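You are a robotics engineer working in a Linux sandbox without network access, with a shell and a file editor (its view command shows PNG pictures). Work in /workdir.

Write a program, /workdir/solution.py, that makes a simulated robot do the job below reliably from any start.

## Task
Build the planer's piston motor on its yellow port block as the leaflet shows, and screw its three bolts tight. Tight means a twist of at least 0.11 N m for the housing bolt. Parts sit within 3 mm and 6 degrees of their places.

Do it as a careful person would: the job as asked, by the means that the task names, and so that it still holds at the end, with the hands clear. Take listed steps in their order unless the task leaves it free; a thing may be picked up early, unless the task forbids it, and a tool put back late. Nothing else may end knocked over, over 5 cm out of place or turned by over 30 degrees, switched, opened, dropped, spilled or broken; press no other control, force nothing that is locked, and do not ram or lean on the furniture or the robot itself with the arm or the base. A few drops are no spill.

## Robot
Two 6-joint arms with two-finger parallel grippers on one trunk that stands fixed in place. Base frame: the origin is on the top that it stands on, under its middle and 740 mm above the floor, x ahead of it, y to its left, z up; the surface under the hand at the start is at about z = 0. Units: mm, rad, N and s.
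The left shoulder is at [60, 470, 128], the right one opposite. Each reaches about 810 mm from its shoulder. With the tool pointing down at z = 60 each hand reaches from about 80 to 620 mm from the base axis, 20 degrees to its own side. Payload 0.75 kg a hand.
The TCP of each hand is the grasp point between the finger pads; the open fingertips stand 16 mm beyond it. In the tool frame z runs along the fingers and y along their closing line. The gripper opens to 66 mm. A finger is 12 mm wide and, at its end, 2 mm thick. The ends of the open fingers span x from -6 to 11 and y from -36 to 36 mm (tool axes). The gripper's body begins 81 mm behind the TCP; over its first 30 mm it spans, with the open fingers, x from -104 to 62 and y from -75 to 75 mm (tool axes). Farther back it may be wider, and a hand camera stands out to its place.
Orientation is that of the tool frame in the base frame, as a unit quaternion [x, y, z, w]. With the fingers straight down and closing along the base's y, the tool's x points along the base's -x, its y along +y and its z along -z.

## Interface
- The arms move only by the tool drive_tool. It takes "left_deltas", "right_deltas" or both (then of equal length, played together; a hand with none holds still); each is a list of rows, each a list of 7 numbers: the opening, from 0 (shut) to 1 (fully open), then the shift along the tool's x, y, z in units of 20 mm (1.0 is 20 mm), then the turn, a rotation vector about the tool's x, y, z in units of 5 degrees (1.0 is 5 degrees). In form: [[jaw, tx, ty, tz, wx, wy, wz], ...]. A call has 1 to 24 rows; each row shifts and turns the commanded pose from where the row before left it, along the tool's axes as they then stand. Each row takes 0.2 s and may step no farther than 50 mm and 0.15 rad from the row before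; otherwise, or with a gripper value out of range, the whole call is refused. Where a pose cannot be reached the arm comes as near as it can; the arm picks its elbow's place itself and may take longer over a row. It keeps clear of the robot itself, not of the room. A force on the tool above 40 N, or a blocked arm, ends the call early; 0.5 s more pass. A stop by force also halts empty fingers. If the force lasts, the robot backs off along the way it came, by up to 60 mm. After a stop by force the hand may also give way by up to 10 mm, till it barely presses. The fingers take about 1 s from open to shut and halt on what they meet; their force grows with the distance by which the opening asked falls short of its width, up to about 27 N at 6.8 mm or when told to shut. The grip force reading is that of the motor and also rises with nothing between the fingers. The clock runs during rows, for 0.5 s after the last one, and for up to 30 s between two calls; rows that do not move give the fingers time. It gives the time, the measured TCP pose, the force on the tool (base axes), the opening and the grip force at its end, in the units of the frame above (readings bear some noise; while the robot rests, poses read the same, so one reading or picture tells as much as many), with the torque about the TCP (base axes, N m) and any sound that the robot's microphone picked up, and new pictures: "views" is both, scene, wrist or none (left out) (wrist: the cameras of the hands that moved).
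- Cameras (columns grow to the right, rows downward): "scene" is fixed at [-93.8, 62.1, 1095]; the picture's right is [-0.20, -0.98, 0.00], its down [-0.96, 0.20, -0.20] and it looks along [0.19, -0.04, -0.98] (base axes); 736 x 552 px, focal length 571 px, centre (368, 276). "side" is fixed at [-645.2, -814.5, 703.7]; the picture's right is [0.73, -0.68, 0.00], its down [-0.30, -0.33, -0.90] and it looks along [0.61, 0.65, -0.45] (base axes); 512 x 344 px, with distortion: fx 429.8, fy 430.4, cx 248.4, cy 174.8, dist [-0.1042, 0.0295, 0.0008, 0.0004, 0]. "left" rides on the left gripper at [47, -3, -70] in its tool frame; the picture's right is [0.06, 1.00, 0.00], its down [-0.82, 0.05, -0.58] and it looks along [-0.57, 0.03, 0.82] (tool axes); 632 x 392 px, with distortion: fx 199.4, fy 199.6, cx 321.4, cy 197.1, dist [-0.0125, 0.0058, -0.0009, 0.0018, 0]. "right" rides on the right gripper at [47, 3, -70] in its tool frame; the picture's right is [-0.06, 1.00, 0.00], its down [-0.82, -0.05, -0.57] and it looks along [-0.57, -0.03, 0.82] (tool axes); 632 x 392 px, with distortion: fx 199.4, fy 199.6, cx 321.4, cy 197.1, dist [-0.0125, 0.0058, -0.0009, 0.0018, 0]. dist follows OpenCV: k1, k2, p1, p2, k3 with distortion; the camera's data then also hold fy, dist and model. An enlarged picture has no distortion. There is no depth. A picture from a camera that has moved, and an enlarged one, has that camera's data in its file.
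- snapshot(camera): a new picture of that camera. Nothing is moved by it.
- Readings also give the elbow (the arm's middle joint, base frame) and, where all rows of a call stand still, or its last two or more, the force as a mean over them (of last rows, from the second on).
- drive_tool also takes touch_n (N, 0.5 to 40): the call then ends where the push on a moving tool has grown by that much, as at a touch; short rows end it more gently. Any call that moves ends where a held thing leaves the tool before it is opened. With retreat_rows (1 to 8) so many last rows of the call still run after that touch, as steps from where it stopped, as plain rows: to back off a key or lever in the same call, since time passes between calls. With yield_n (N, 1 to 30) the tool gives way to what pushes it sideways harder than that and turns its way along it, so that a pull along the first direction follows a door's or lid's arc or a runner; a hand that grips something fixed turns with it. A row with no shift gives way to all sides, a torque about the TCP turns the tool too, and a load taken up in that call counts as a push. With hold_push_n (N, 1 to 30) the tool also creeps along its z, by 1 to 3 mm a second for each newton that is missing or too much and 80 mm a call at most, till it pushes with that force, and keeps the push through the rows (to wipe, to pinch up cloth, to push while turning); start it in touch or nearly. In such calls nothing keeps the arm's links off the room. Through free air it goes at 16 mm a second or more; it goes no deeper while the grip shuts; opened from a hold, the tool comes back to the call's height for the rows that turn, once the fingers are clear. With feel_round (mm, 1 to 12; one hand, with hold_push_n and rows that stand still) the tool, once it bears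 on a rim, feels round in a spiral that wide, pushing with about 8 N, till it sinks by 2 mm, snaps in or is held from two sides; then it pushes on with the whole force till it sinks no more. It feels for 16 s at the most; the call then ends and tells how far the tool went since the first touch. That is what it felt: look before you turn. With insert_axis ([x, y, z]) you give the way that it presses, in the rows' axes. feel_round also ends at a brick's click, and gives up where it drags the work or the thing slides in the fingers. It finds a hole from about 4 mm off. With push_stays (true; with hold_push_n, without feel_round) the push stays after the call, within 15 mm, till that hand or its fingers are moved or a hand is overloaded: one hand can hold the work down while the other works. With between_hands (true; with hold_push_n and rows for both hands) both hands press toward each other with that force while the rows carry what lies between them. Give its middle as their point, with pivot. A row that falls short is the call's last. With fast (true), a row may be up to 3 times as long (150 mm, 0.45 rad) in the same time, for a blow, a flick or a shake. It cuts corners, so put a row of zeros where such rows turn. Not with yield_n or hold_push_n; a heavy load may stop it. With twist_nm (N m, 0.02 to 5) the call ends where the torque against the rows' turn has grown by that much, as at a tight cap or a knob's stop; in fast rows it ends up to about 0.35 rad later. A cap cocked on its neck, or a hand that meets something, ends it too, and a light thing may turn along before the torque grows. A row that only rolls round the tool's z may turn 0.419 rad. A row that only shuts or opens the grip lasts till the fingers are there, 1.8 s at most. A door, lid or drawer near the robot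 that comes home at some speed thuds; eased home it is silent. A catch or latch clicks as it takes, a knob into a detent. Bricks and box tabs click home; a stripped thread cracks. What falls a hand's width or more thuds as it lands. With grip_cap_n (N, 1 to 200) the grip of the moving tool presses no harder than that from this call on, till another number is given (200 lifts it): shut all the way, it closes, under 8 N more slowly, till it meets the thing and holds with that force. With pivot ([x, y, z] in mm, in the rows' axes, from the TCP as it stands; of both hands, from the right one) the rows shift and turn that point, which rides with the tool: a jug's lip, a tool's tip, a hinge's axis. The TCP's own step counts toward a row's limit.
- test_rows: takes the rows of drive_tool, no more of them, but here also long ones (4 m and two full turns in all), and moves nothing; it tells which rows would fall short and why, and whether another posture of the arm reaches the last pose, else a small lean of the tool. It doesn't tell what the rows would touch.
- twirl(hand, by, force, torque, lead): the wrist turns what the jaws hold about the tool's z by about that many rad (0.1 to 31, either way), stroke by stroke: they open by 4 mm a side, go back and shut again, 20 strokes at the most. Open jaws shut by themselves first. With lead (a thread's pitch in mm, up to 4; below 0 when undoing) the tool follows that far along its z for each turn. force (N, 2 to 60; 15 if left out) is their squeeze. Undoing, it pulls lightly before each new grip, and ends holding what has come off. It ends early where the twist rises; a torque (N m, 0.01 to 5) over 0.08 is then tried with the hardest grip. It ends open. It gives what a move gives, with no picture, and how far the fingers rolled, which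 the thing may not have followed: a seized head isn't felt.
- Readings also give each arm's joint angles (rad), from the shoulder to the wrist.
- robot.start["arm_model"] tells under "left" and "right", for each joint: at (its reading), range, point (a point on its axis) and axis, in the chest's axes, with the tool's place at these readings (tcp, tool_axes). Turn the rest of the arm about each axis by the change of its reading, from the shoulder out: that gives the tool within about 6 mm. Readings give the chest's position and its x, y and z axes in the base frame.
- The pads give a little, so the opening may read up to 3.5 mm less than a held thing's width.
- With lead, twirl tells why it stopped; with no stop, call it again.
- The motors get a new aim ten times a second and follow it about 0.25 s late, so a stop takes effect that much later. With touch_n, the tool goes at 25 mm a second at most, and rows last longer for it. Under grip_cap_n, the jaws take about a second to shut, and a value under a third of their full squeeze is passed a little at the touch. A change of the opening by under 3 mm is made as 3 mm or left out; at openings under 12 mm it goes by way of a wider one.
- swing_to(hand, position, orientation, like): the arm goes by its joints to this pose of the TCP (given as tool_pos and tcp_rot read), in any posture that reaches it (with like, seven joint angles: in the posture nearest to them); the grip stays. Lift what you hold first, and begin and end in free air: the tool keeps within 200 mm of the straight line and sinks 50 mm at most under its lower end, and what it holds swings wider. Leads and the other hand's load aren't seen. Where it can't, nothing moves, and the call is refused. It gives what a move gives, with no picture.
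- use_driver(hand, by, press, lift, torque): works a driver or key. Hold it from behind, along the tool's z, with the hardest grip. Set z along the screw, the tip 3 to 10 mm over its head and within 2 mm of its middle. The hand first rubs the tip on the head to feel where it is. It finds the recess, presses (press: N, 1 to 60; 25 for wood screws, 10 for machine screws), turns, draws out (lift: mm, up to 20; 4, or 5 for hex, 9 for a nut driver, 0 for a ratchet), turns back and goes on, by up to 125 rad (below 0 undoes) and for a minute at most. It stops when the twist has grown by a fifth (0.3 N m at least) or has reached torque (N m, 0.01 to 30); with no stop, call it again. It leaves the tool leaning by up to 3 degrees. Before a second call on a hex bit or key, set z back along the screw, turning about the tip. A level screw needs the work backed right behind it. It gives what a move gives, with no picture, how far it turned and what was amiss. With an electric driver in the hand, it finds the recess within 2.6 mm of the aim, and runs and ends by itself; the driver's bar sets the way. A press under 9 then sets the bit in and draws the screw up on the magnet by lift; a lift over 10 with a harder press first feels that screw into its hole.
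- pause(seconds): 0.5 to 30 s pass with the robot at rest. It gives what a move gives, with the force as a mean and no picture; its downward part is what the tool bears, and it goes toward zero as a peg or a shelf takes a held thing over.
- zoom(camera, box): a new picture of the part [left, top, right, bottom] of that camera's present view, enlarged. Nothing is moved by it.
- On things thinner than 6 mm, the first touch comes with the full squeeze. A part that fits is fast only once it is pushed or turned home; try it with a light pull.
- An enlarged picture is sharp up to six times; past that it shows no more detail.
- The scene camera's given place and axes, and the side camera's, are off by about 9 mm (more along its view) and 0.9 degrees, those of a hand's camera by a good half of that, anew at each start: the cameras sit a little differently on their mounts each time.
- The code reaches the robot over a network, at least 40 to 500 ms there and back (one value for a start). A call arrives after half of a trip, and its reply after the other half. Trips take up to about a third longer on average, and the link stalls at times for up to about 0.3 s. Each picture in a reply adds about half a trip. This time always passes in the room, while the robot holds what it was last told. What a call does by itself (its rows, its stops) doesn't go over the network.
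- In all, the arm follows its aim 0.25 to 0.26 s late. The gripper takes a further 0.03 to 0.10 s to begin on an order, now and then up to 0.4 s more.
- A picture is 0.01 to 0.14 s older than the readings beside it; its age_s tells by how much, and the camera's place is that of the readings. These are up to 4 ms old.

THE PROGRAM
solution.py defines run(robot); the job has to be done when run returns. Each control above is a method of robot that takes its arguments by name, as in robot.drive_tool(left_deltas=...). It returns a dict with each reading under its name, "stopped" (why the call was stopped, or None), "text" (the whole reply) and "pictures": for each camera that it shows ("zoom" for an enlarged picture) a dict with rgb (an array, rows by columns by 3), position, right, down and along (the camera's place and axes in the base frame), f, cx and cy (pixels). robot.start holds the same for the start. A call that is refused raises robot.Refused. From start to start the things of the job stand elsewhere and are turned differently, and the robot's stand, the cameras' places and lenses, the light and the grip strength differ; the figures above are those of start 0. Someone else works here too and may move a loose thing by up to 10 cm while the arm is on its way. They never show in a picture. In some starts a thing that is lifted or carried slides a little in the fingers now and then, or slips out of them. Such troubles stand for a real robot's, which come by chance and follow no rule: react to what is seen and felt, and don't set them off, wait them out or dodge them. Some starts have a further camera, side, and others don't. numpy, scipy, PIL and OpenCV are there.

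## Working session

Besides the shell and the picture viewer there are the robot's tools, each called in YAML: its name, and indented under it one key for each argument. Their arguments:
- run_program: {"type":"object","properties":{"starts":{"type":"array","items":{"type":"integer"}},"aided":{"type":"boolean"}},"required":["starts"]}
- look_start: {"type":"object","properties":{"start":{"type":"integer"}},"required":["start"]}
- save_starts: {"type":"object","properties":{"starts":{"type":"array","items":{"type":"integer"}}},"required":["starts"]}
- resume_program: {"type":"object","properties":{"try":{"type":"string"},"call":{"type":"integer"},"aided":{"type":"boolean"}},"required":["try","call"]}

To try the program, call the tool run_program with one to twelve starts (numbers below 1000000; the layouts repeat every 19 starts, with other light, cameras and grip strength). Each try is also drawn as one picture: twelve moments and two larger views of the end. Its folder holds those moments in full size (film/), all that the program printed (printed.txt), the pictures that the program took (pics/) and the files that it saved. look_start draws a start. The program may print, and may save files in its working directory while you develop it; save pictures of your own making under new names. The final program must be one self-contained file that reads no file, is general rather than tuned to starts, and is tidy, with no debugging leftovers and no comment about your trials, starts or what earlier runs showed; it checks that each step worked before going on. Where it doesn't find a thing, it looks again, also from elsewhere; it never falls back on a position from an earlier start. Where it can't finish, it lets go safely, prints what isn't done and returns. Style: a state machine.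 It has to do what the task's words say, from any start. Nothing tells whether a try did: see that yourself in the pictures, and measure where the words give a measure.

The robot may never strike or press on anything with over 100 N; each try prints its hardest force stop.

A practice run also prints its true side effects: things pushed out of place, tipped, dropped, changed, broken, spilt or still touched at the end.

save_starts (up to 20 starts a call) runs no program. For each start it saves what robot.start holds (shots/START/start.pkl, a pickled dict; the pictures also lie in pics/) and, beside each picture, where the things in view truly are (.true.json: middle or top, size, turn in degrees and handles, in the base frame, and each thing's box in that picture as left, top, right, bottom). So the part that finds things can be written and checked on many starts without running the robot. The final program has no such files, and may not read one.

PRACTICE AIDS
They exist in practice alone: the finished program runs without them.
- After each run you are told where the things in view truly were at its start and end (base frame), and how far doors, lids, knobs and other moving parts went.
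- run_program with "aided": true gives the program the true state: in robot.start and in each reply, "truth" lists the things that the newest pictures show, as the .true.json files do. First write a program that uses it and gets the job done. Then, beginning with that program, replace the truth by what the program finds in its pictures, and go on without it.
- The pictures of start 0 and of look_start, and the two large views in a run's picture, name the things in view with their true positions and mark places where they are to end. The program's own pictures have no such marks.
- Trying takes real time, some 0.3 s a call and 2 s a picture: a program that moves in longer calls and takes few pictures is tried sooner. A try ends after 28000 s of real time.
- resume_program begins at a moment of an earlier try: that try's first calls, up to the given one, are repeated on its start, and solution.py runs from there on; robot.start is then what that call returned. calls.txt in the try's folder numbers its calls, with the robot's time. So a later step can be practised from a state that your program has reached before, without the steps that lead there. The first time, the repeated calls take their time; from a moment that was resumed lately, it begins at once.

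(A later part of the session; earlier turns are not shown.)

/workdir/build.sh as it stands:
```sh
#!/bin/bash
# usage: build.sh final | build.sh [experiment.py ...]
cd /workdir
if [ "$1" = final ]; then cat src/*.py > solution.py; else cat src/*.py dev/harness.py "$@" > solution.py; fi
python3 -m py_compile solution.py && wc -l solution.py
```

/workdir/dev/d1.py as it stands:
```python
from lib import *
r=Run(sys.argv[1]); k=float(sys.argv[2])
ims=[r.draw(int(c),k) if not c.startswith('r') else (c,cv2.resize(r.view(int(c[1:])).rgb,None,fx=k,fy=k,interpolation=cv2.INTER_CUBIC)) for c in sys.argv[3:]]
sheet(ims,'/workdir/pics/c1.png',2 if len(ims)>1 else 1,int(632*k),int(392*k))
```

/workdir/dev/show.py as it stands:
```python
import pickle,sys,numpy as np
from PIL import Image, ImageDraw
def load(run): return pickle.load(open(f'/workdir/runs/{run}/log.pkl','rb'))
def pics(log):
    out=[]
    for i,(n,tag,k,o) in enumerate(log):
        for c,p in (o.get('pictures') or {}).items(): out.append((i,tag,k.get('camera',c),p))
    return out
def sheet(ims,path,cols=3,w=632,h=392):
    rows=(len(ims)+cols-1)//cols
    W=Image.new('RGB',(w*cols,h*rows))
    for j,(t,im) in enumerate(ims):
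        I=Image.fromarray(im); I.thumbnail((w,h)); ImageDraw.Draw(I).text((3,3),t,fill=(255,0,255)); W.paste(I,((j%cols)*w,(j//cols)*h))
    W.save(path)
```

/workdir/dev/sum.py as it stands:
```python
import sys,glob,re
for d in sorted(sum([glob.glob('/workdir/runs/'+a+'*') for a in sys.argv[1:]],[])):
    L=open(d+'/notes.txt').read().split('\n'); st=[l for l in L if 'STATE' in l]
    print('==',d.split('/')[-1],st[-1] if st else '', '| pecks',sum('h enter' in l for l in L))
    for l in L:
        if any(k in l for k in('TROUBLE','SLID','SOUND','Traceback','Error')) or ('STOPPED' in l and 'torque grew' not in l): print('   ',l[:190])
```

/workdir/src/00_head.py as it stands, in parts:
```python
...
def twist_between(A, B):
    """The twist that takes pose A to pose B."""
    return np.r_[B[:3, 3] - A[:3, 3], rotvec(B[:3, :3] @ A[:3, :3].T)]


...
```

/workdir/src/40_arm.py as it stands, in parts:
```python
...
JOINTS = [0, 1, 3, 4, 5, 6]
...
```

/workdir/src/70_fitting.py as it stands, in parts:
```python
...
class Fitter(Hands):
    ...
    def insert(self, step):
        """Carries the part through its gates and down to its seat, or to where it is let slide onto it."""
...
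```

```bash
cd /workdir && ./build.sh && rm -rf runs/026_start19/pics runs/026_start27/pics
```

```text
1806 solution.py
```

run_program:
  starts: [28,29,30,31,32,33,34,35]
  aided: true

```text
start 28: the program ran to its end; ended at 2502 s after 1355 calls; force stops 2, the hardest at 40 N; side effects: none; picture: runs/027_start28/film.png
truly, at the start (base frame, mm): valve plate middle [75.0, 145.0, 16.0], turned -70.0 degrees; cylinder barrel middle [167.0, 145.0, 24.0], turned -99.0 degrees; ball guide middle [278.0, 175.0, 7.0], turned -105.0 degrees; piston retainer middle [75.0, 235.0, 15.0], turned -90.0 degrees; motor piston middle [59.0, -169.0, 29.0], turned -90.0 degrees; motor piston middle [59.0, -215.0, 29.0], turned -90.0 degrees; motor piston middle [59.0, -261.0, 29.0], turned -90.0 degrees; motor piston middle [105.0, -169.0, 29.0], turned -90.0 degrees; motor piston middle [105.0, -215.0, 29.0], turned -90.0 degrees; motor piston middle [105.0, -261.0, 29.0], turned -90.0 degrees; motor piston middle [151.0, -169.0, 29.0], turned -90.0 degrees; motor piston middle [151.0, -215.0, 29.0], turned -90.0 degrees; motor piston middle [151.0, -261.0, 29.0], turned -90.0 degrees; drive shaft middle [250.0, -166.0, 58.0], turned -90.0 degrees; thrust plate middle [75.0, 325.0, 16.0], turned -90.0 degrees; motor housing middle [254.0, 289.0, 49.0], turned -57.0 degrees
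truly, at the end (base frame, mm): valve plate middle [210.0, 0.0, 51.0], turned -90.0 degrees; cylinder barrel middle [210.0, 0.0, 77.0], turned -88.0 degrees; ball guide middle [210.0, 0.0, 100.0], turned 92.0 degrees; piston retainer middle [210.0, 0.0, 103.0], turned -49.0 degrees; motor piston middle [213.0, 22.0, 85.0], turned -108.0 degrees; motor piston middle [226.0, 14.0, 85.0], turned -105.0 degrees; motor piston middle [231.0, 1.0, 85.0], turned -108.0 degrees; motor piston middle [190.0, -8.0, 85.0], turned -103.0 degrees; motor piston middle [189.0, 7.0, 85.0], turned -92.0 degrees; motor piston middle [198.0, 19.0, 85.0], turned -92.0 degrees; motor piston middle [226.0, -13.0, 85.0], turned -95.0 degrees; motor piston middle [214.0, -21.0, 85.0], turned -91.0 degrees; motor piston middle [199.0, -19.0, 85.0], turned -89.0 degrees; drive shaft middle [210.0, 0.0, 108.0], turned -89.0 degrees; thrust plate middle [210.0, 0.0, 112.0], turned -67.0 degrees; motor housing middle [219.0, 0.0, 93.0], turned -90.0 degrees
Trouble: the piston retainer is not where it should be
Trouble: the housing bolt is held up
Trouble: the fingers missed
Trouble: stopped in row 5 (right hand): the force on the tool passed its limit at 40 N (the readings are from after the stop); the commanded pose is now the measured one
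Trouble: stopped in row 5 (right hand): the force on the tool passed its limit at 40 N (the readings are from after the stop); the commanded pose is now the measured one
Trouble: the fingers missed
Trouble: the fingers missed
The motor is built and its bolts are tight.
calls 1355 wall 3126 cpu 204

start 29: the program ran to its end; ended at 3231 s after 1298 calls; force stops 1, the hardest at 61 N; side effects: none; picture: runs/027_start29/film.png
truly, at the start (base frame, mm): valve plate middle [75.0, 145.0, 16.0], turned -70.0 degrees; cylinder barrel middle [174.0, 145.0, 24.0], turned -101.0 degrees; ball guide middle [255.0, 147.0, 7.0], turned -67.0 degrees; piston retainer middle [75.0, 235.0, 15.0], turned -90.0 degrees; motor piston middle [59.0, -169.0, 29.0], turned -90.0 degrees; motor piston middle [59.0, -215.0, 29.0], turned -90.0 degrees; motor piston middle [59.0, -261.0, 29.0], turned -90.0 degrees; motor piston middle [105.0, -169.0, 29.0], turned -90.0 degrees; motor piston middle [105.0, -215.0, 29.0], turned -90.0 degrees; motor piston middle [105.0, -261.0, 29.0], turned -90.0 degrees; motor piston middle [151.0, -169.0, 29.0], turned -90.0 degrees; motor piston middle [151.0, -215.0, 29.0], turned -90.0 degrees; motor piston middle [151.0, -261.0, 29.0], turned -90.0 degrees; drive shaft middle [250.0, -166.0, 58.0], turned -90.0 degrees; thrust plate middle [75.0, 325.0, 16.0], turned -90.0 degrees; motor housing middle [273.0, 266.0, 49.0], turned -49.0 degrees
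truly, at the end (base frame, mm): valve plate middle [210.0, 0.0, 51.0], turned -90.0 degrees; cylinder barrel middle [210.0, 0.0, 77.0], turned -90.0 degrees; ball guide middle [210.0, 0.0, 100.0], turned 130.0 degrees; piston retainer middle [210.0, 0.0, 103.0], turned -90.0 degrees; motor piston middle [213.0, -21.0, 85.0], turned -111.0 degrees; motor piston middle [199.0, -19.0, 85.0], turned -39.0 degrees; motor piston middle [199.0, 19.0, 85.0], turned -95.0 degrees; motor piston middle [190.0, 7.0, 85.0], turned -100.0 degrees; motor piston middle [190.0, -7.0, 85.0], turned -104.0 degrees; motor piston middle [231.0, 0.0, 85.0], turned -100.0 degrees; motor piston middle [226.0, 14.0, 85.0], turned -106.0 degrees; motor piston middle [214.0, 21.0, 85.0], turned -65.0 degrees; drive shaft middle [250.0, -166.0, 58.0], turned -90.0 degrees; thrust plate middle [75.0, 325.0, 16.0], turned -90.0 degrees; motor housing middle [273.0, 266.0, 49.0], turned -49.0 degrees; housing bolt middle [250.0, -212.0, 54.0], turned -90.0 degrees
Trouble: stopped in row 9 (left hand): the held thing left the tool; the commanded pose is now the measured one
Trouble: stopped in row 7 (right hand): the held thing left the tool; the commanded pose is now the measured one
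Trouble: the piston is not where it should be
Trouble: the piston is not where it should be
Trouble: stopped in row 3 (right hand): the force on the tool passed its limit at 61 N (the readings are from after the stop); the commanded pose is now the measured one
Trouble: the piston is not where it should be
Trouble: the piston is not where it should be
Trouble: the piston is not where it should be
Trouble: the piston is not where it should be
Trouble: the piston is not where it should be
Trouble: it found no way there; nothing moved
Trouble: it found no way there; nothing moved
Trouble: it found no way there; nothing moved
Trouble: it found no way there; nothing moved
Trouble: it found no way there; nothing moved
Trouble: it found no way there; nothing moved
Not fitted: piston, drive shaft, thrust plate, motor housing, housing bolt, housing bolt, housing bolt
Bolts not tight: 3
calls 1298 wall 3666 cpu 531

start 30: the program ran to its end; ended at 655 s after 338 calls; force stops 0; side effects: none; picture: runs/027_start30/film.png
truly, at the start (base frame, mm): valve plate middle [75.0, 145.0, 16.0], turned -70.0 degrees; cylinder barrel middle [181.0, 143.0, 24.0], turned -92.0 degrees; ball guide middle [180.0, 211.0, 7.0], turned -93.0 degrees; piston retainer middle [75.0, 235.0, 15.0], turned -90.0 degrees; motor piston middle [59.0, -169.0, 29.0], turned -90.0 degrees; motor piston middle [59.0, -215.0, 29.0], turned -90.0 degrees; motor piston middle [59.0, -261.0, 29.0], turned -90.0 degrees; motor piston middle [105.0, -169.0, 29.0], turned -90.0 degrees; motor piston middle [105.0, -215.0, 29.0], turned -90.0 degrees; motor piston middle [105.0, -261.0, 29.0], turned -90.0 degrees; motor piston middle [151.0, -169.0, 29.0], turned -90.0 degrees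; motor piston middle [151.0, -215.0, 29.0], turned -90.0 degrees; motor piston middle [151.0, -261.0, 29.0], turned -90.0 degrees; drive shaft middle [250.0, -166.0, 58.0], turned -90.0 degrees; thrust plate middle [75.0, 325.0, 16.0], turned -90.0 degrees; motor housing middle [182.0, 327.0, 49.0], turned -79.0 degrees
truly, at the end (base frame, mm): 
Trouble: stopped in row 13 (left hand): the held thing left the tool; the commanded pose is now the measured one
Trouble: the fingers missed
Trouble: the fingers missed
Trouble: the fingers missed
Trouble: the fingers missed
Trouble: the fingers missed
Trouble: the fingers missed
Trouble: the fingers missed
Trouble: the fingers missed
Not fitted: piston retainer, piston, piston, piston, piston, piston, piston, piston, piston, piston, drive shaft, thrust plate, motor housing, housing bolt, housing bolt, housing bolt
Bolts not tight: 3
calls 338 wall 817 cpu 103

start 31: the program ran to its end; ended at 2058 s after 1061 calls; force stops 0; side effects: none; picture: runs/027_start31/film.png
truly, at the start (base frame, mm): valve plate middle [75.0, 145.0, 16.0], turned -70.0 degrees; cylinder barrel middle [162.0, 155.0, 24.0], turned -85.0 degrees; ball guide middle [320.0, 139.0, 7.0], turned -119.0 degrees; piston retainer middle [75.0, 235.0, 15.0], turned -90.0 degrees; motor piston middle [59.0, -169.0, 29.0], turned -90.0 degrees; motor piston middle [59.0, -215.0, 29.0], turned -90.0 degrees; motor piston middle [59.0, -261.0, 29.0], turned -90.0 degrees; motor piston middle [105.0, -169.0, 29.0], turned -90.0 degrees; motor piston middle [105.0, -215.0, 29.0], turned -90.0 degrees; motor piston middle [105.0, -261.0, 29.0], turned -90.0 degrees; motor piston middle [151.0, -169.0, 29.0], turned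 -90.0 degrees; motor piston middle [151.0, -215.0, 29.0], turned -90.0 degrees; motor piston middle [151.0, -261.0, 29.0], turned -90.0 degrees; drive shaft middle [250.0, -166.0, 58.0], turned -90.0 degrees; thrust plate middle [75.0, 325.0, 16.0], turned -90.0 degrees; motor housing middle [283.0, 315.0, 49.0], turned -48.0 degrees
truly, at the end (base frame, mm): valve plate middle [210.0, 0.0, 51.0], turned -90.0 degrees; cylinder barrel middle [210.0, 0.0, 77.0], turned -89.0 degrees; ball guide middle [210.0, 0.0, 100.0], turned -99.0 degrees; piston retainer middle [210.0, 0.0, 103.0], turned -89.0 degrees; motor piston middle [214.0, 21.0, 85.0], turned -111.0 degrees; motor piston middle [226.0, 14.0, 85.0], turned -105.0 degrees; motor piston middle [232.0, 0.0, 85.0], turned -118.0 degrees; motor piston middle [190.0, -8.0, 85.0], turned -102.0 degrees; motor piston middle [190.0, 7.0, 85.0], turned -96.0 degrees; motor piston middle [199.0, 18.0, 85.0], turned -93.0 degrees; motor piston middle [226.0, -14.0, 85.0], turned -94.0 degrees; motor piston middle [214.0, -21.0, 85.0], turned -93.0 degrees; motor piston middle [200.0, -19.0, 85.0], turned -85.0 degrees; drive shaft middle [210.0, 0.0, 108.0], turned -89.0 degrees; thrust plate middle [210.0, -1.0, 112.0], turned -49.0 degrees; motor housing middle [218.0, 0.0, 93.0], turned -89.0 degrees
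Trouble: stopped in row 7 (right hand): the held thing left the tool; the commanded pose is now the measured one
Trouble: the motor housing is not where it should be
The motor is built and its bolts are tight.
calls 1061 wall 2681 cpu 213

start 32: the program ran to its end; ended at 2168 s after 1037 calls; force stops 0; side effects: none; picture: runs/027_start32/film.png
truly, at the start (base frame, mm): valve plate middle [75.0, 145.0, 16.0], turned -70.0 degrees; cylinder barrel middle [200.0, 166.0, 24.0], turned -98.0 degrees; ball guide middle [350.0, 127.0, 7.0], turned -95.0 degrees; piston retainer middle [75.0, 235.0, 15.0], turned -90.0 degrees; motor piston middle [59.0, -169.0, 29.0], turned -90.0 degrees; motor piston middle [59.0, -215.0, 29.0], turned -90.0 degrees; motor piston middle [59.0, -261.0, 29.0], turned -90.0 degrees; motor piston middle [105.0, -169.0, 29.0], turned -90.0 degrees; motor piston middle [105.0, -215.0, 29.0], turned -90.0 degrees; motor piston middle [105.0, -261.0, 29.0], turned -90.0 degrees; motor piston middle [151.0, -169.0, 29.0], turned -90.0 degrees; motor piston middle [151.0, -215.0, 29.0], turned -90.0 degrees; motor piston middle [151.0, -261.0, 29.0], turned -90.0 degrees; drive shaft middle [250.0, -166.0, 58.0], turned -90.0 degrees; thrust plate middle [75.0, 325.0, 16.0], turned -90.0 degrees; motor housing middle [295.0, 317.0, 49.0], turned -103.0 degrees
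truly, at the end (base frame, mm): valve plate middle [210.0, 0.0, 51.0], turned -90.0 degrees; cylinder barrel middle [210.0, 0.0, 77.0], turned -88.0 degrees; ball guide middle [209.0, 0.0, 100.0], turned -79.0 degrees; piston retainer middle [210.0, 0.0, 103.0], turned -89.0 degrees; motor piston middle [213.0, 21.0, 85.0], turned -109.0 degrees; motor piston middle [226.0, 14.0, 85.0], turned -104.0 degrees; motor piston middle [231.0, 1.0, 85.0], turned -102.0 degrees; motor piston middle [190.0, -8.0, 85.0], turned -93.0 degrees; motor piston middle [190.0, 7.0, 85.0], turned -97.0 degrees; motor piston middle [199.0, 18.0, 85.0], turned -93.0 degrees; motor piston middle [227.0, -13.0, 85.0], turned -102.0 degrees; motor piston middle [214.0, -21.0, 85.0], turned -93.0 degrees; motor piston middle [200.0, -19.0, 85.0], turned -76.0 degrees; drive shaft middle [210.0, 0.0, 108.0], turned -86.0 degrees; thrust plate middle [210.0, -1.0, 112.0], turned -57.0 degrees; motor housing middle [218.0, 0.0, 93.0], turned -90.0 degrees
Trouble: the motor housing is not where it should be
Trouble: stopped in row 6 (right hand): the held thing left the tool; the commanded pose is now the measured one
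The motor is built and its bolts are tight.
calls 1037 wall 2630 cpu 253

start 33: the program ran to its end; ended at 2059 s after 1107 calls; force stops 0; side effects: none; picture: runs/027_start33/film.png
truly, at the start (base frame, mm): valve plate middle [75.0, 145.0, 16.0], turned -70.0 degrees; cylinder barrel middle [190.0, 170.0, 24.0], turned -74.0 degrees; ball guide middle [277.0, 121.0, 7.0], turned -89.0 degrees; piston retainer middle [75.0, 235.0, 15.0], turned -90.0 degrees; motor piston middle [59.0, -169.0, 29.0], turned -90.0 degrees; motor piston middle [59.0, -215.0, 29.0], turned -90.0 degrees; motor piston middle [59.0, -261.0, 29.0], turned -90.0 degrees; motor piston middle [105.0, -169.0, 29.0], turned -90.0 degrees; motor piston middle [105.0, -215.0, 29.0], turned -90.0 degrees; motor piston middle [105.0, -261.0, 29.0], turned -90.0 degrees; motor piston middle [151.0, -169.0, 29.0], turned -90.0 degrees; motor piston middle [151.0, -215.0, 29.0], turned -90.0 degrees; motor piston middle [151.0, -261.0, 29.0], turned -90.0 degrees; drive shaft middle [250.0, -166.0, 58.0], turned -90.0 degrees; thrust plate middle [75.0, 325.0, 16.0], turned -90.0 degrees; motor housing middle [231.0, 326.0, 49.0], turned -61.0 degrees
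truly, at the end (base frame, mm): valve plate middle [210.0, 0.0, 51.0], turned -90.0 degrees; cylinder barrel middle [210.0, 0.0, 77.0], turned -91.0 degrees; ball guide middle [210.0, 0.0, 100.0], turned -71.0 degrees; piston retainer middle [210.0, 0.0, 103.0], turned -51.0 degrees; motor piston middle [214.0, 21.0, 85.0], turned -110.0 degrees; motor piston middle [227.0, 14.0, 85.0], turned -108.0 degrees; motor piston middle [231.0, 0.0, 85.0], turned -107.0 degrees; motor piston middle [190.0, -7.0, 85.0], turned -96.0 degrees; motor piston middle [190.0, 8.0, 85.0], turned -96.0 degrees; motor piston middle [199.0, 19.0, 85.0], turned -97.0 degrees; motor piston middle [226.0, -14.0, 85.0], turned -100.0 degrees; motor piston middle [213.0, -21.0, 85.0], turned -96.0 degrees; motor piston middle [199.0, -18.0, 85.0], turned -77.0 degrees; drive shaft middle [210.0, 0.0, 108.0], turned -90.0 degrees; thrust plate middle [210.0, 0.0, 112.0], turned -50.0 degrees; motor housing middle [219.0, 0.0, 93.0], turned -90.0 degrees
Trouble: stopped in row 6 (left hand): the held thing left the tool; the commanded pose is now the measured one
Trouble: stopped in row 7 (right hand): the held thing left the tool; the commanded pose is now the measured one
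The motor is built and its bolts are tight.
calls 1107 wall 2580 cpu 201

start 34: the program ran to its end; ended at 2017 s after 1025 calls; force stops 0; side effects: none; picture: runs/027_start34/film.png
truly, at the start (base frame, mm): valve plate middle [75.0, 145.0, 16.0], turned -70.0 degrees; cylinder barrel middle [192.0, 136.0, 24.0], turned -96.0 degrees; ball guide middle [297.0, 188.0, 7.0], turned -79.0 degrees; piston retainer middle [75.0, 235.0, 15.0], turned -90.0 degrees; motor piston middle [59.0, -169.0, 29.0], turned -90.0 degrees; motor piston middle [59.0, -215.0, 29.0], turned -90.0 degrees; motor piston middle [59.0, -261.0, 29.0], turned -90.0 degrees; motor piston middle [105.0, -169.0, 29.0], turned -90.0 degrees; motor piston middle [105.0, -215.0, 29.0], turned -90.0 degrees; motor piston middle [105.0, -261.0, 29.0], turned -90.0 degrees; motor piston middle [151.0, -169.0, 29.0], turned -90.0 degrees; motor piston middle [151.0, -215.0, 29.0], turned -90.0 degrees; motor piston middle [151.0, -261.0, 29.0], turned -90.0 degrees; drive shaft middle [250.0, -166.0, 58.0], turned -90.0 degrees; thrust plate middle [75.0, 325.0, 16.0], turned -90.0 degrees; motor housing middle [245.0, 288.0, 49.0], turned -66.0 degrees
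truly, at the end (base frame, mm): valve plate middle [210.0, 0.0, 51.0], turned -90.0 degrees; cylinder barrel middle [210.0, 0.0, 77.0], turned -89.0 degrees; ball guide middle [210.0, 0.0, 100.0], turned -39.0 degrees; piston retainer middle [210.0, 0.0, 103.0], turned -89.0 degrees; motor piston middle [200.0, -18.0, 85.0], turned -109.0 degrees; motor piston middle [214.0, -21.0, 85.0], turned -110.0 degrees; motor piston middle [227.0, -14.0, 85.0], turned -110.0 degrees; motor piston middle [199.0, 19.0, 85.0], turned -93.0 degrees; motor piston middle [190.0, 7.0, 85.0], turned -96.0 degrees; motor piston middle [190.0, -7.0, 85.0], turned -93.0 degrees; motor piston middle [232.0, 1.0, 85.0], turned -102.0 degrees; motor piston middle [226.0, 14.0, 85.0], turned -104.0 degrees; motor piston middle [214.0, 22.0, 85.0], turned -72.0 degrees; drive shaft middle [210.0, 0.0, 108.0], turned -87.0 degrees; thrust plate middle [210.0, 0.0, 112.0], turned -61.0 degrees; motor housing middle [218.0, 0.0, 93.0], turned -90.0 degrees
The motor is built and its bolts are tight.
calls 1025 wall 2631 cpu 190

start 35: the program ran to its end; ended at 2205 s after 1032 calls; force stops 0; side effects: none; picture: runs/027_start35/film.png
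truly, at the start (base frame, mm): valve plate middle [75.0, 145.0, 16.0], turned -70.0 degrees; cylinder barrel middle [174.0, 175.0, 24.0], turned -86.0 degrees; ball guide middle [305.0, 179.0, 7.0], turned -116.0 degrees; piston retainer middle [75.0, 235.0, 15.0], turned -90.0 degrees; motor piston middle [59.0, -169.0, 29.0], turned -90.0 degrees; motor piston middle [59.0, -215.0, 29.0], turned -90.0 degrees; motor piston middle [59.0, -261.0, 29.0], turned -90.0 degrees; motor piston middle [105.0, -169.0, 29.0], turned -90.0 degrees; motor piston middle [105.0, -215.0, 29.0], turned -90.0 degrees; motor piston middle [105.0, -261.0, 29.0], turned -90.0 degrees; motor piston middle [151.0, -169.0, 29.0], turned -90.0 degrees; motor piston middle [151.0, -215.0, 29.0], turned -90.0 degrees; motor piston middle [151.0, -261.0, 29.0], turned -90.0 degrees; drive shaft middle [250.0, -166.0, 58.0], turned -90.0 degrees; thrust plate middle [75.0, 325.0, 16.0], turned -90.0 degrees; motor housing middle [252.0, 320.0, 49.0], turned -60.0 degrees
truly, at the end (base frame, mm): valve plate middle [210.0, 0.0, 51.0], turned -90.0 degrees; cylinder barrel middle [210.0, 0.0, 77.0], turned -90.0 degrees; ball guide middle [210.0, 0.0, 100.0], turned -96.0 degrees; piston retainer middle [210.0, 0.0, 103.0], turned -90.0 degrees; motor piston middle [199.0, -19.0, 85.0], turned -108.0 degrees; motor piston middle [214.0, -21.0, 85.0], turned -102.0 degrees; motor piston middle [227.0, -13.0, 85.0], turned -94.0 degrees; motor piston middle [199.0, 19.0, 85.0], turned -99.0 degrees; motor piston middle [190.0, 8.0, 85.0], turned -98.0 degrees; motor piston middle [190.0, -7.0, 85.0], turned -104.0 degrees; motor piston middle [231.0, 0.0, 85.0], turned -100.0 degrees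; motor piston middle [226.0, 14.0, 85.0], turned -106.0 degrees; motor piston middle [213.0, 22.0, 85.0], turned -68.0 degrees; drive shaft middle [210.0, 0.0, 108.0], turned -91.0 degrees; thrust plate middle [210.0, 1.0, 112.0], turned -75.0 degrees; motor housing middle [219.0, 0.0, 93.0], turned -89.0 degrees
The motor is built and its bolts are tight.
calls 1032 wall 2919 cpu 194
```

```bash
cd /workdir; python3 dev/sum.py 027 | cut -c1-150 | grep -v "SLID housing bolt"; for s in 28 31 32 33 34 35; do echo $s $(grep "truth housing bolt" runs/027_start$s/notes.txt | tail -40 | grep -o "\[\[.*" | sed 's/\.0//g' | awk -F'[][,]+' '{k=int($2/20)"_"int(($3+100)/20); v[k]=$2","$3","$4} END{for(k in v) printf "%s; ", v[k]}'); done
```

```text
== 027_start28 [1353] STATE finish None 0 t=2495 | pecks 47
    [93] SLID cylinder barrel [ 1.77  0.01 -0.07] [-0.02  3.27  0.27]
    [145] SLID piston retainer [ 0.56 -0.06 -0.23] [-0.25 14.64 -0.25]
    [149] TROUBLE check piston retainer 16 Trouble('the piston retainer is not where it should be')
    [712] TROUBLE fit housing bolt 2 Trouble('the housing bolt is held up')
    [1063] TROUBLE tighten housing bolt 0 Trouble('the fingers missed')
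    [1087] drive_tool STOPPED stopped in row 5 (right hand): the force on the tool passed its limit at 40 N (the readings are from after the stop); th
    [1087] TROUBLE tighten housing bolt 0 Trouble('stopped in row 5 (right hand): the force on the tool passed its limit at 40 N (the readings are fro
    [1121] drive_tool STOPPED stopped in row 5 (right hand): the force on the tool passed its limit at 40 N (the readings are from after the stop); th
    [1121] TROUBLE tighten housing bolt 0 Trouble('stopped in row 5 (right hand): the force on the tool passed its limit at 40 N (the readings are fro
    [1162] TROUBLE tighten housing bolt 0 Trouble('the fingers missed')
    [1203] TROUBLE tighten housing bolt 0 Trouble('the fingers missed')
== 027_start29 [1297] STATE finish piston 7 t=3231 | pecks 40
    [73] drive_tool STOPPED stopped in row 9 (left hand): the held thing left the tool; the commanded pose is now the measured one
    [73] TROUBLE fetch cylinder barrel 18 Trouble('stopped in row 9 (left hand): the held thing left the tool; the commanded pose is now the measured 
    [97] SLID cylinder barrel [0.01 0.22 2.25] [-0.43 -0.03 -0.05]
    [174] SLID piston [-0.32 -0.05  1.77] [ 0.05 -0.53  0.01]
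    [368] drive_tool STOPPED stopped in row 7 (right hand): the held thing left the tool; the commanded pose is now the measured one
    [368] TROUBLE fit piston 9 Trouble('stopped in row 7 (right hand): the held thing left the tool; the commanded pose is now the measured one')
    [522] TROUBLE fetch piston 9 Trouble('the piston is not where it should be')
    [843] TROUBLE fetch piston 9 Trouble('the piston is not where it should be')
    [900] drive_tool STOPPED stopped in row 3 (right hand): the force on the tool passed its limit at 61 N (the readings are from after the stop); the
    [900] TROUBLE fetch piston 9 Trouble('stopped in row 3 (right hand): the force on the tool passed its limit at 61 N (the readings are from after t
    [932] TROUBLE fetch piston 9 Trouble('the piston is not where it should be')
    [970] SLID piston [ 2.37 -0.04 -5.43] [ 0.15 -0.66  0.41]
    [1001] SLID piston [2.47 0.15 0.42] [-0.21  3.23  0.11]
    [1011] SLID piston [ 3.29 -0.56 -0.89] [ 0.41  3.66 -0.71]
    [1027] SLID piston [ 2.54  0.08 -1.48] [ 0.13  1.95 -0.08]
    [1033] SLID piston [ 2.75 -0.02  0.8 ] [ 0.07  1.46 -0.1 ]
    [1093] SLID piston [-1.66 -0.04 -0.36] [ 0.07 -2.27  0.04]
    [1111] TROUBLE fetch piston 7 Trouble('the piston is not where it should be')
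    [1139] TROUBLE fetch piston 7 Trouble('the piston is not where it should be')
    [1151] TROUBLE fetch piston 7 Trouble('the piston is not where it should be')
    [1269] TROUBLE fetch piston 7 Trouble('the piston is not where it should be')
    [1285] TROUBLE find piston 7 Refused('it found no way there; nothing moved')
    [1288] TROUBLE find piston 7 Refused('it found no way there; nothing moved')
    [1291] TROUBLE find piston 7 Refused('it found no way there; nothing moved')
    [1294] TROUBLE find piston 7 Refused('it found no way there; nothing moved')
    [1297] TROUBLE find piston 7 Refused('it found no way there; nothing moved')
    [1298] TROUBLE finish piston 7 Refused('it found no way there; nothing moved')
== 027_start30 [336] STATE finish piston retainer 16 t=648 | pecks 3
    [129] drive_tool STOPPED stopped in row 13 (left hand): the held thing left the tool; the commanded pose is now the measured one
    [129] SOUND heard thud
    [129] TROUBLE fit piston retainer 16 Trouble('stopped in row 13 (left hand): the held thing left the tool; the commanded pose is now the measured 
    [166] TROUBLE fetch piston retainer 16 Trouble('the fingers missed')
    [194] TROUBLE fetch piston retainer 16 Trouble('the fingers missed')
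    [216] TROUBLE fetch piston retainer 16 Trouble('the fingers missed')
    [239] TROUBLE fetch piston retainer 16 Trouble('the fingers missed')
    [261] TROUBLE fetch piston retainer 16 Trouble('the fingers missed')
    [288] TROUBLE fetch piston retainer 16 Trouble('the fingers missed')
    [313] TROUBLE fetch piston retainer 16 Trouble('the fingers missed')
    [336] TROUBLE fetch piston retainer 16 Trouble('the fingers missed')
== 027_start31 [1059] STATE finish None 0 t=2051 | pecks 41
    [76] SLID cylinder barrel [-0.13  0.01  3.49] [-0.06 -0.43 -1.63]
    [145] drive_tool STOPPED stopped in row 7 (right hand): the held thing left the tool; the commanded pose is now the measured one
    [145] TROUBLE fetch piston 15 Trouble('stopped in row 7 (right hand): the held thing left the tool; the commanded pose is now the measured one')
    [493] SLID drive shaft [-1.5  -0.11 -0.22] [ 0.04 -0.99 -0.03]
    [538] TROUBLE fetch motor housing 4 Trouble('the motor housing is not where it should be')
== 027_start32 [1035] STATE finish None 0 t=2160 | pecks 37
    [75] SLID cylinder barrel [-0.    0.09  2.48] [-0.1  -0.16  0.78]
    [442] SLID drive shaft [-1.62  0.24 -0.29] [-0.18 -1.03 -0.05]
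    [490] TROUBLE fetch motor housing 4 Trouble('the motor housing is not where it should be')
    [626] drive_tool STOPPED stopped in row 6 (right hand): the held thing left the tool; the commanded pose is now the measured one
    [626] TROUBLE fetch housing bolt 1 Trouble('stopped in row 6 (right hand): the held thing left the tool; the commanded pose is now the measured on
== 027_start33 [1105] STATE finish None 0 t=2051 | pecks 41
    [128] drive_tool STOPPED stopped in row 6 (left hand): the held thing left the tool; the commanded pose is now the measured one
    [128] TROUBLE fit piston retainer 16 Trouble('stopped in row 6 (left hand): the held thing left the tool; the commanded pose is now the measured o
    [653] drive_tool STOPPED stopped in row 7 (right hand): the held thing left the tool; the commanded pose is now the measured one
    [653] TROUBLE fetch housing bolt 2 Trouble('stopped in row 7 (right hand): the held thing left the tool; the commanded pose is now the measured on
== 027_start34 [1023] STATE finish None 0 t=2010 | pecks 41
    [460] SLID drive shaft [-2.15  0.11  0.26] [-0.05 -1.17  0.01]
== 027_start35 [1030] STATE finish None 0 t=2196 | pecks 39
28
31
32
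33
34
35
```

```bash
cd /workdir && cat > dev/n.sh <<'E'
#!/bin/bash
# n.sh RUN from to [egrep-pattern]
awk -v a=$2 -v b=$3 '{n=$1; gsub(/[][]/,"",n); if(n+0>=a && n+0<=b) print}' /workdir/runs/$1/notes.txt | grep -E "${4:-.}" | sed -E 's/ +/ /g; s/ cpu [0-9.]+//; s/\.0([],])/\1/g' | cut -c1-${W:-150}
E
chmod +x dev/n.sh; dev/n.sh 027_start29 362 392 | grep -v " mv " | head -70; grep -c . runs/027_start29/notes.txt; grep "truth" runs/027_start29/notes.txt | awk '{n=$1; gsub(/[][]/,"",n); if(n+0>=368) print}' | cut -c1-90 | head -30
```

```text
[363] fit piston f 690 sup 0.59 mer 0.59 d [-0.02 -0.27 -0.04] [ 0.32 -0.07 -0. ] chi 0.6
[365] truth motor piston [[59, -169, 29], -90, 1]
[366] fit piston f 690 sup 0.46 mer 0.44 d [ 1.04 -0.27 0.15] [ 0.2 -1.11 -0.21] chi 2.5
[366] fit piston f 690 sup 0.46 mer 0.44 d [ 1.04 -0.26 0.1 ] [ 0.25 -1.1 -0.98] chi 2.4
[367] truth motor piston [[60, -170, 66], -90, 1]
[367] GRASPED piston 12.2 [ 1.79 1.04 59.63] [ -1.44 -0.28 -88.7 ]
[367] STATE fit piston 9 t=689
[368] drive_tool STOPPED stopped in row 7 (right hand): the held thing left the tool; the commanded pose is now the measured one
[368] truth motor piston [[12, -215, 7], 88, 89]
[368] truth motor piston [[59, -214, 29], -90, 1]
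[368] TROUBLE fit piston 9 Trouble('stopped in row 7 (right hand): the held thing left the tool; the commanded pose is now the measured one')
[368] STATE recover piston 9 t=692
[370] STATE find piston 9 t=695
[373] fit piston f 690 sup 0.23 mer 0.20 d [-12.11 7.9 -1.84] [-6.41 -6.9 9.3 ] chi 3.0
[376] fit piston f 690 sup 0.22 mer 0.21 d [-11.78 -5.84 11.93] [-4.83 -0.39 10.07] chi 1.7
[378] fit piston f 380 sup 0.82 mer 0.77 d [ 3.95 1.03 -34.88] [ 0.82 -2.62 -0. ] chi 3.5
[378] fit piston f 380 sup 0.74 mer 0.74 d [-1.06 0.75 -0.27] [ 0.61 2.04 35.84] chi 0.7
[378] fit piston f 380 sup 0.36 mer 0.36 d [ 1.73 -0.91 0.59] [-1.46 -1.98 5.88] chi 0.6
[378] fit piston f 380 sup 0.44 mer 0.43 d [ 4.24 -0.2 0.46] [ 1.48 -6.36 -32.02] chi 1.4
[378] fit piston f 380 sup 0.37 mer 0.36 d [4.91 0.09 0.31] [ 2.33 -7.39 -30.28] chi 1.6
[378] fit piston f 380 sup 0.84 mer 0.78 d [ 3.39 7.83 -36.83] [ 3.1 -2. -0.01] chi 3.7
[378] fit piston f 380 sup 0.34 mer 0.33 d [ 4.01 -1.09 -0.18] [ 0.15 -6.62 -28.72] chi 1.3
[378] fit piston f 380 sup 0.23 mer 0.22 d [-0.07 2.64 -0.19] [ 2.26 1.22 -17.85] chi 1.0
[380] fit piston f 690 sup 0.94 mer 0.93 d [-4.01 -0.48 -0.02] [0.01 0.02 0.2 ] chi 0.3
[383] fit piston f 690 sup 0.94 mer 0.91 d [-40.55 1.85 -4.29] [-0.64 0.4 3.69] chi 2.6
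[386] fit piston f 690 sup 0.94 mer 0.94 d [-3.34 -0.02 -0.02] [0.09 0.06 0.16] chi 0.2
[389] fit piston f 690 sup 0.48 mer 0.47 d [-36.38 8.48 4.86] [0.3 1.33 6.47] chi 2.1
[392] fit piston f 690 sup 0.25 mer 0.23 d [-19.99 63.73 10.02] [ 5.4 1.56 -12.5 ] chi 2.6
2380
[368]      truth motor piston [[12.0, -215.0, 7.0], 88.0, 89]
[368]      truth motor piston [[59.0, -214.0, 29.0], -90.0, 1]
[969]      truth motor piston [[59.0, -261.0, 29.0], -90.0, 1]
[971]      truth motor piston [[58.0, -262.0, 67.0], -89.0, 0]
[972]      truth motor piston [[223.0, -32.0, 153.0], -29.0, 8]
[973]      truth motor piston [[228.0, -24.0, 152.0], -27.0, 9]
[975]      truth ball guide [[210.0, -1.0, 101.0], 131.0, 3]
[975]      truth piston retainer [[210.0, -1.0, 104.0], -89.0, 4]
[975]      truth motor piston [[201.0, -19.0, 127.0], -28.0, 10]
[975]      truth motor piston [[199.0, 18.0, 86.0], -93.0, 1]
[975]      truth motor piston [[190.0, 7.0, 85.0], -93.0, 1]
[975]      truth motor piston [[190.0, -8.0, 85.0], -93.0, 1]
[975]      truth motor piston [[232.0, 0.0, 85.0], -104.0, 1]
[975]      truth motor piston [[226.0, 14.0, 86.0], -102.0, 1]
[975]      truth motor piston [[214.0, 21.0, 86.0], -75.0, 1]
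[976]      truth ball guide [[210.0, -1.0, 100.0], 131.0, 1]
[976]      truth piston retainer [[210.0, -1.0, 103.0], -89.0, 2]
[976]      truth motor piston [[200.0, -20.0, 128.0], -28.0, 10]
[976]      truth motor piston [[226.0, 14.0, 85.0], -103.0, 1]
[978]      truth motor piston [[199.0, -20.0, 128.0], -27.0, 10]
[978]      truth motor piston [[190.0, 7.0, 85.0], -94.0, 1]
[979]      truth motor piston [[200.0, -20.0, 127.0], -28.0, 10]
[979]      truth motor piston [[190.0, -8.0, 85.0], -92.0, 1]
[979]      truth motor piston [[232.0, 0.0, 86.0], -104.0, 1]
[979]      truth motor piston [[226.0, 14.0, 86.0], -103.0, 1]
[979]      truth motor piston [[214.0, 21.0, 87.0], -75.0, 1]
[980]      truth motor piston [[201.0, -19.0, 131.0], -28.0, 9]
[980]      truth motor piston [[190.0, 7.0, 85.0], -94.0, 0]
[980]      truth motor piston [[190.0, -8.0, 85.0], -92.0, 0]
[980]      truth motor piston [[227.0, 14.0, 85.0], -103.0, 0]
```

View /workdir/runs/027_start29/film.png

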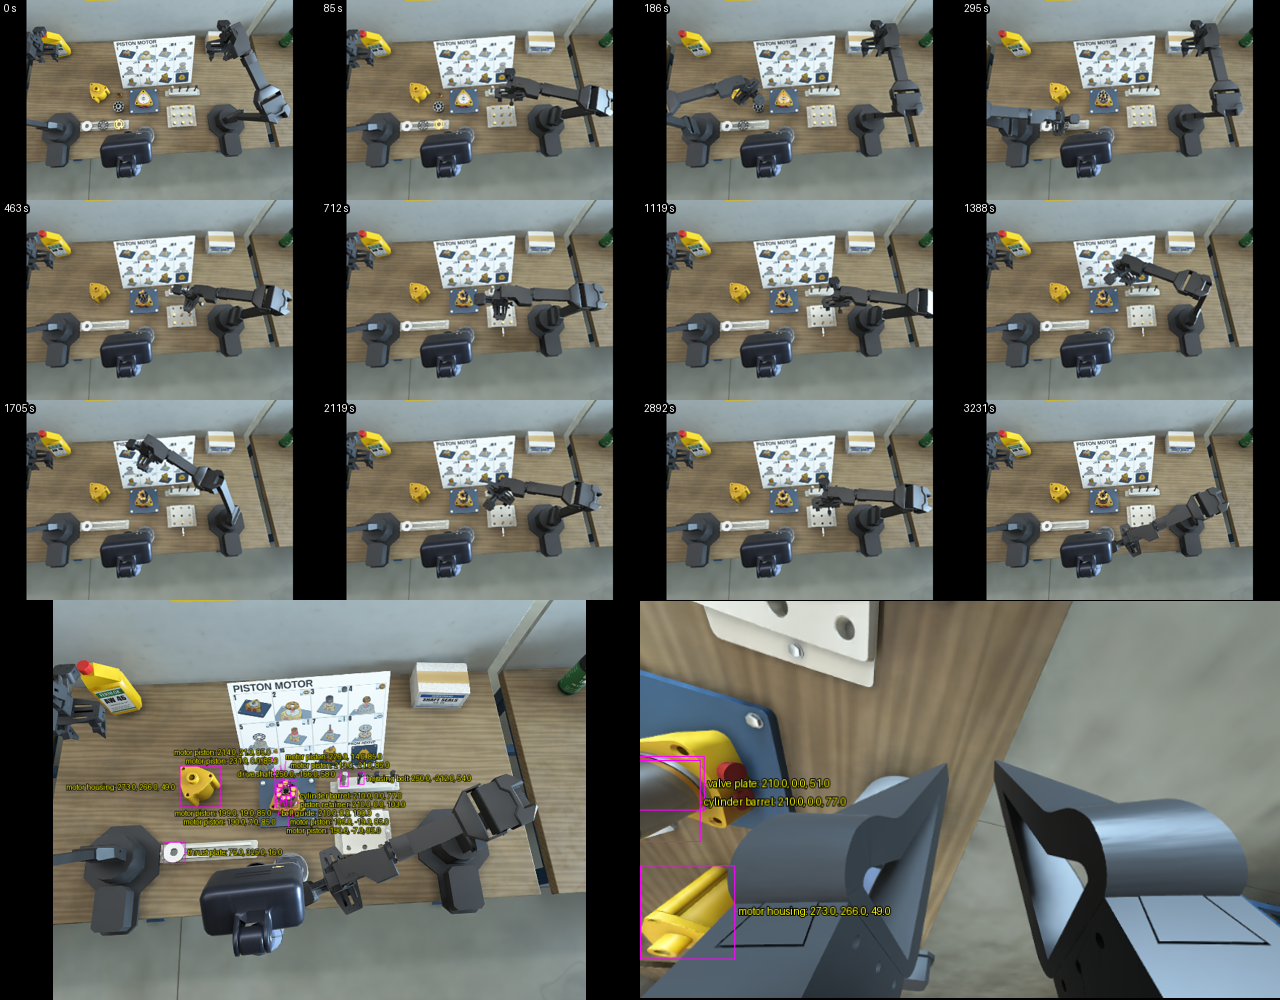

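```bash
cd /workdir/dev && python3 d1.py 027_start29 1.0 378 380 383 386 389 392; cat > /tmp/s2.py <<'E'
import sys; sys.path.insert(0,'/workdir/dev')
from lib import *
rows=[]
for d in sorted(glob.glob('/workdir/runs/027*')):
    log,fits=pickle.load(open(d+'/log.pkl','rb')); first={}
    for f in fits:
        if f['shape'] in('port block','piston tray','bolt stand'): first.setdefault(f['call'],f)
    q={}; last={}
    for c,n,tag,k,r in log:
        if n!='zoom':
            for s in('left','right'): q[s]=np.array(r[s+'_joint angles'])[JOINTS]
        elif k['camera']!='scene' and c in first and first[c]['merit']>0.4:
            s=k['camera']; f=first[c]
            if s in last and c>45:
                e=twist_between(f['prior'],f['T']); rows.append([*np.abs(q[s]-last[s]),np.linalg.norm(e[:3]),np.degrees(np.linalg.norm(e[3:])),np.sqrt(np.trace(f['doubt'][:3,:3])),np.degrees(np.sqrt(np.trace(f['doubt'][3:,3:])))])
            last[s]=q[s]
A=np.array(rows); big=np.linalg.norm(A[:,:5],axis=1)
for lo,hi in((0,.05),(.05,.15),(.15,.4),(.4,.8),(.8,1.3),(1.3,3)):
    for r0,r1 in((0,.5),(.5,9)):
        m=(big>=lo)&(big<hi)&(A[:,5]>=r0)&(A[:,5]<r1)
        if m.sum()>2: print('dq',lo,hi,'roll',r0,m.sum(),'mm rms/95/max',np.sqrt((A[m,6]**2).mean()).round(1),np.percentile(A[m,6],[95,100]).round(1),'deg',np.sqrt((A[m,7]**2).mean()).round(2),np.percentile(A[m,7],[95,100]).round(2),'doubt',np.median(A[m,8:],axis=0))
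E
python3 /tmp/s2.py
```

```text
dq 0 0.05 roll 0 294 mm rms/95/max 1.1 [2.1 8.5] deg 0.31 [0.73 1.  ] doubt [1.86 0.32]
dq 0 0.05 roll 0.5 8 mm rms/95/max 2.5 [3.9 4.2] deg 0.6 [0.8  0.84] doubt [11.75  1.65]
dq 0.05 0.15 roll 0 213 mm rms/95/max 1.6 [ 3.  13.2] deg 0.23 [0.43 1.34] doubt [1.2  0.26]
dq 0.05 0.15 roll 0.5 18 mm rms/95/max 2.6 [4.1 4.2] deg 0.71 [1.2  1.64] doubt [11.39  1.7 ]
dq 0.15 0.4 roll 0 95 mm rms/95/max 1.9 [3.8 8.4] deg 0.3 [0.82 1.12] doubt [2.05 0.38]
dq 0.15 0.4 roll 0.5 15 mm rms/95/max 4.7 [ 9.6 12.1] deg 0.52 [0.92 1.11] doubt [13.32  1.88]
dq 0.4 0.8 roll 0 6 mm rms/95/max 5.2 [8.4 9.3] deg 0.74 [1.33 1.55] doubt [8.75 1.34]
dq 0.4 0.8 roll 0.5 19 mm rms/95/max 2.5 [3.6 5.2] deg 1.05 [2.34 3.28] doubt [16.16  2.61]
dq 0.8 1.3 roll 0 45 mm rms/95/max 2.6 [4.2 5.3] deg 0.3 [0.49 0.6 ] doubt [10.04  1.44]
dq 0.8 1.3 roll 0.5 3 mm rms/95/max 4.4 [5.3 5.4] deg 1.08 [1.54 1.61] doubt [52.5   9.31]
dq 1.3 3 roll 0 97 mm rms/95/max 4.3 [7.2 9.3] deg 0.53 [0.79 1.58] doubt [12.47  1.83]
dq 1.3 3 roll 0.5 22 mm rms/95/max 7.0 [ 7.9 25.2] deg 0.97 [1.15 3.46] doubt [15.75  2.1 ]
```

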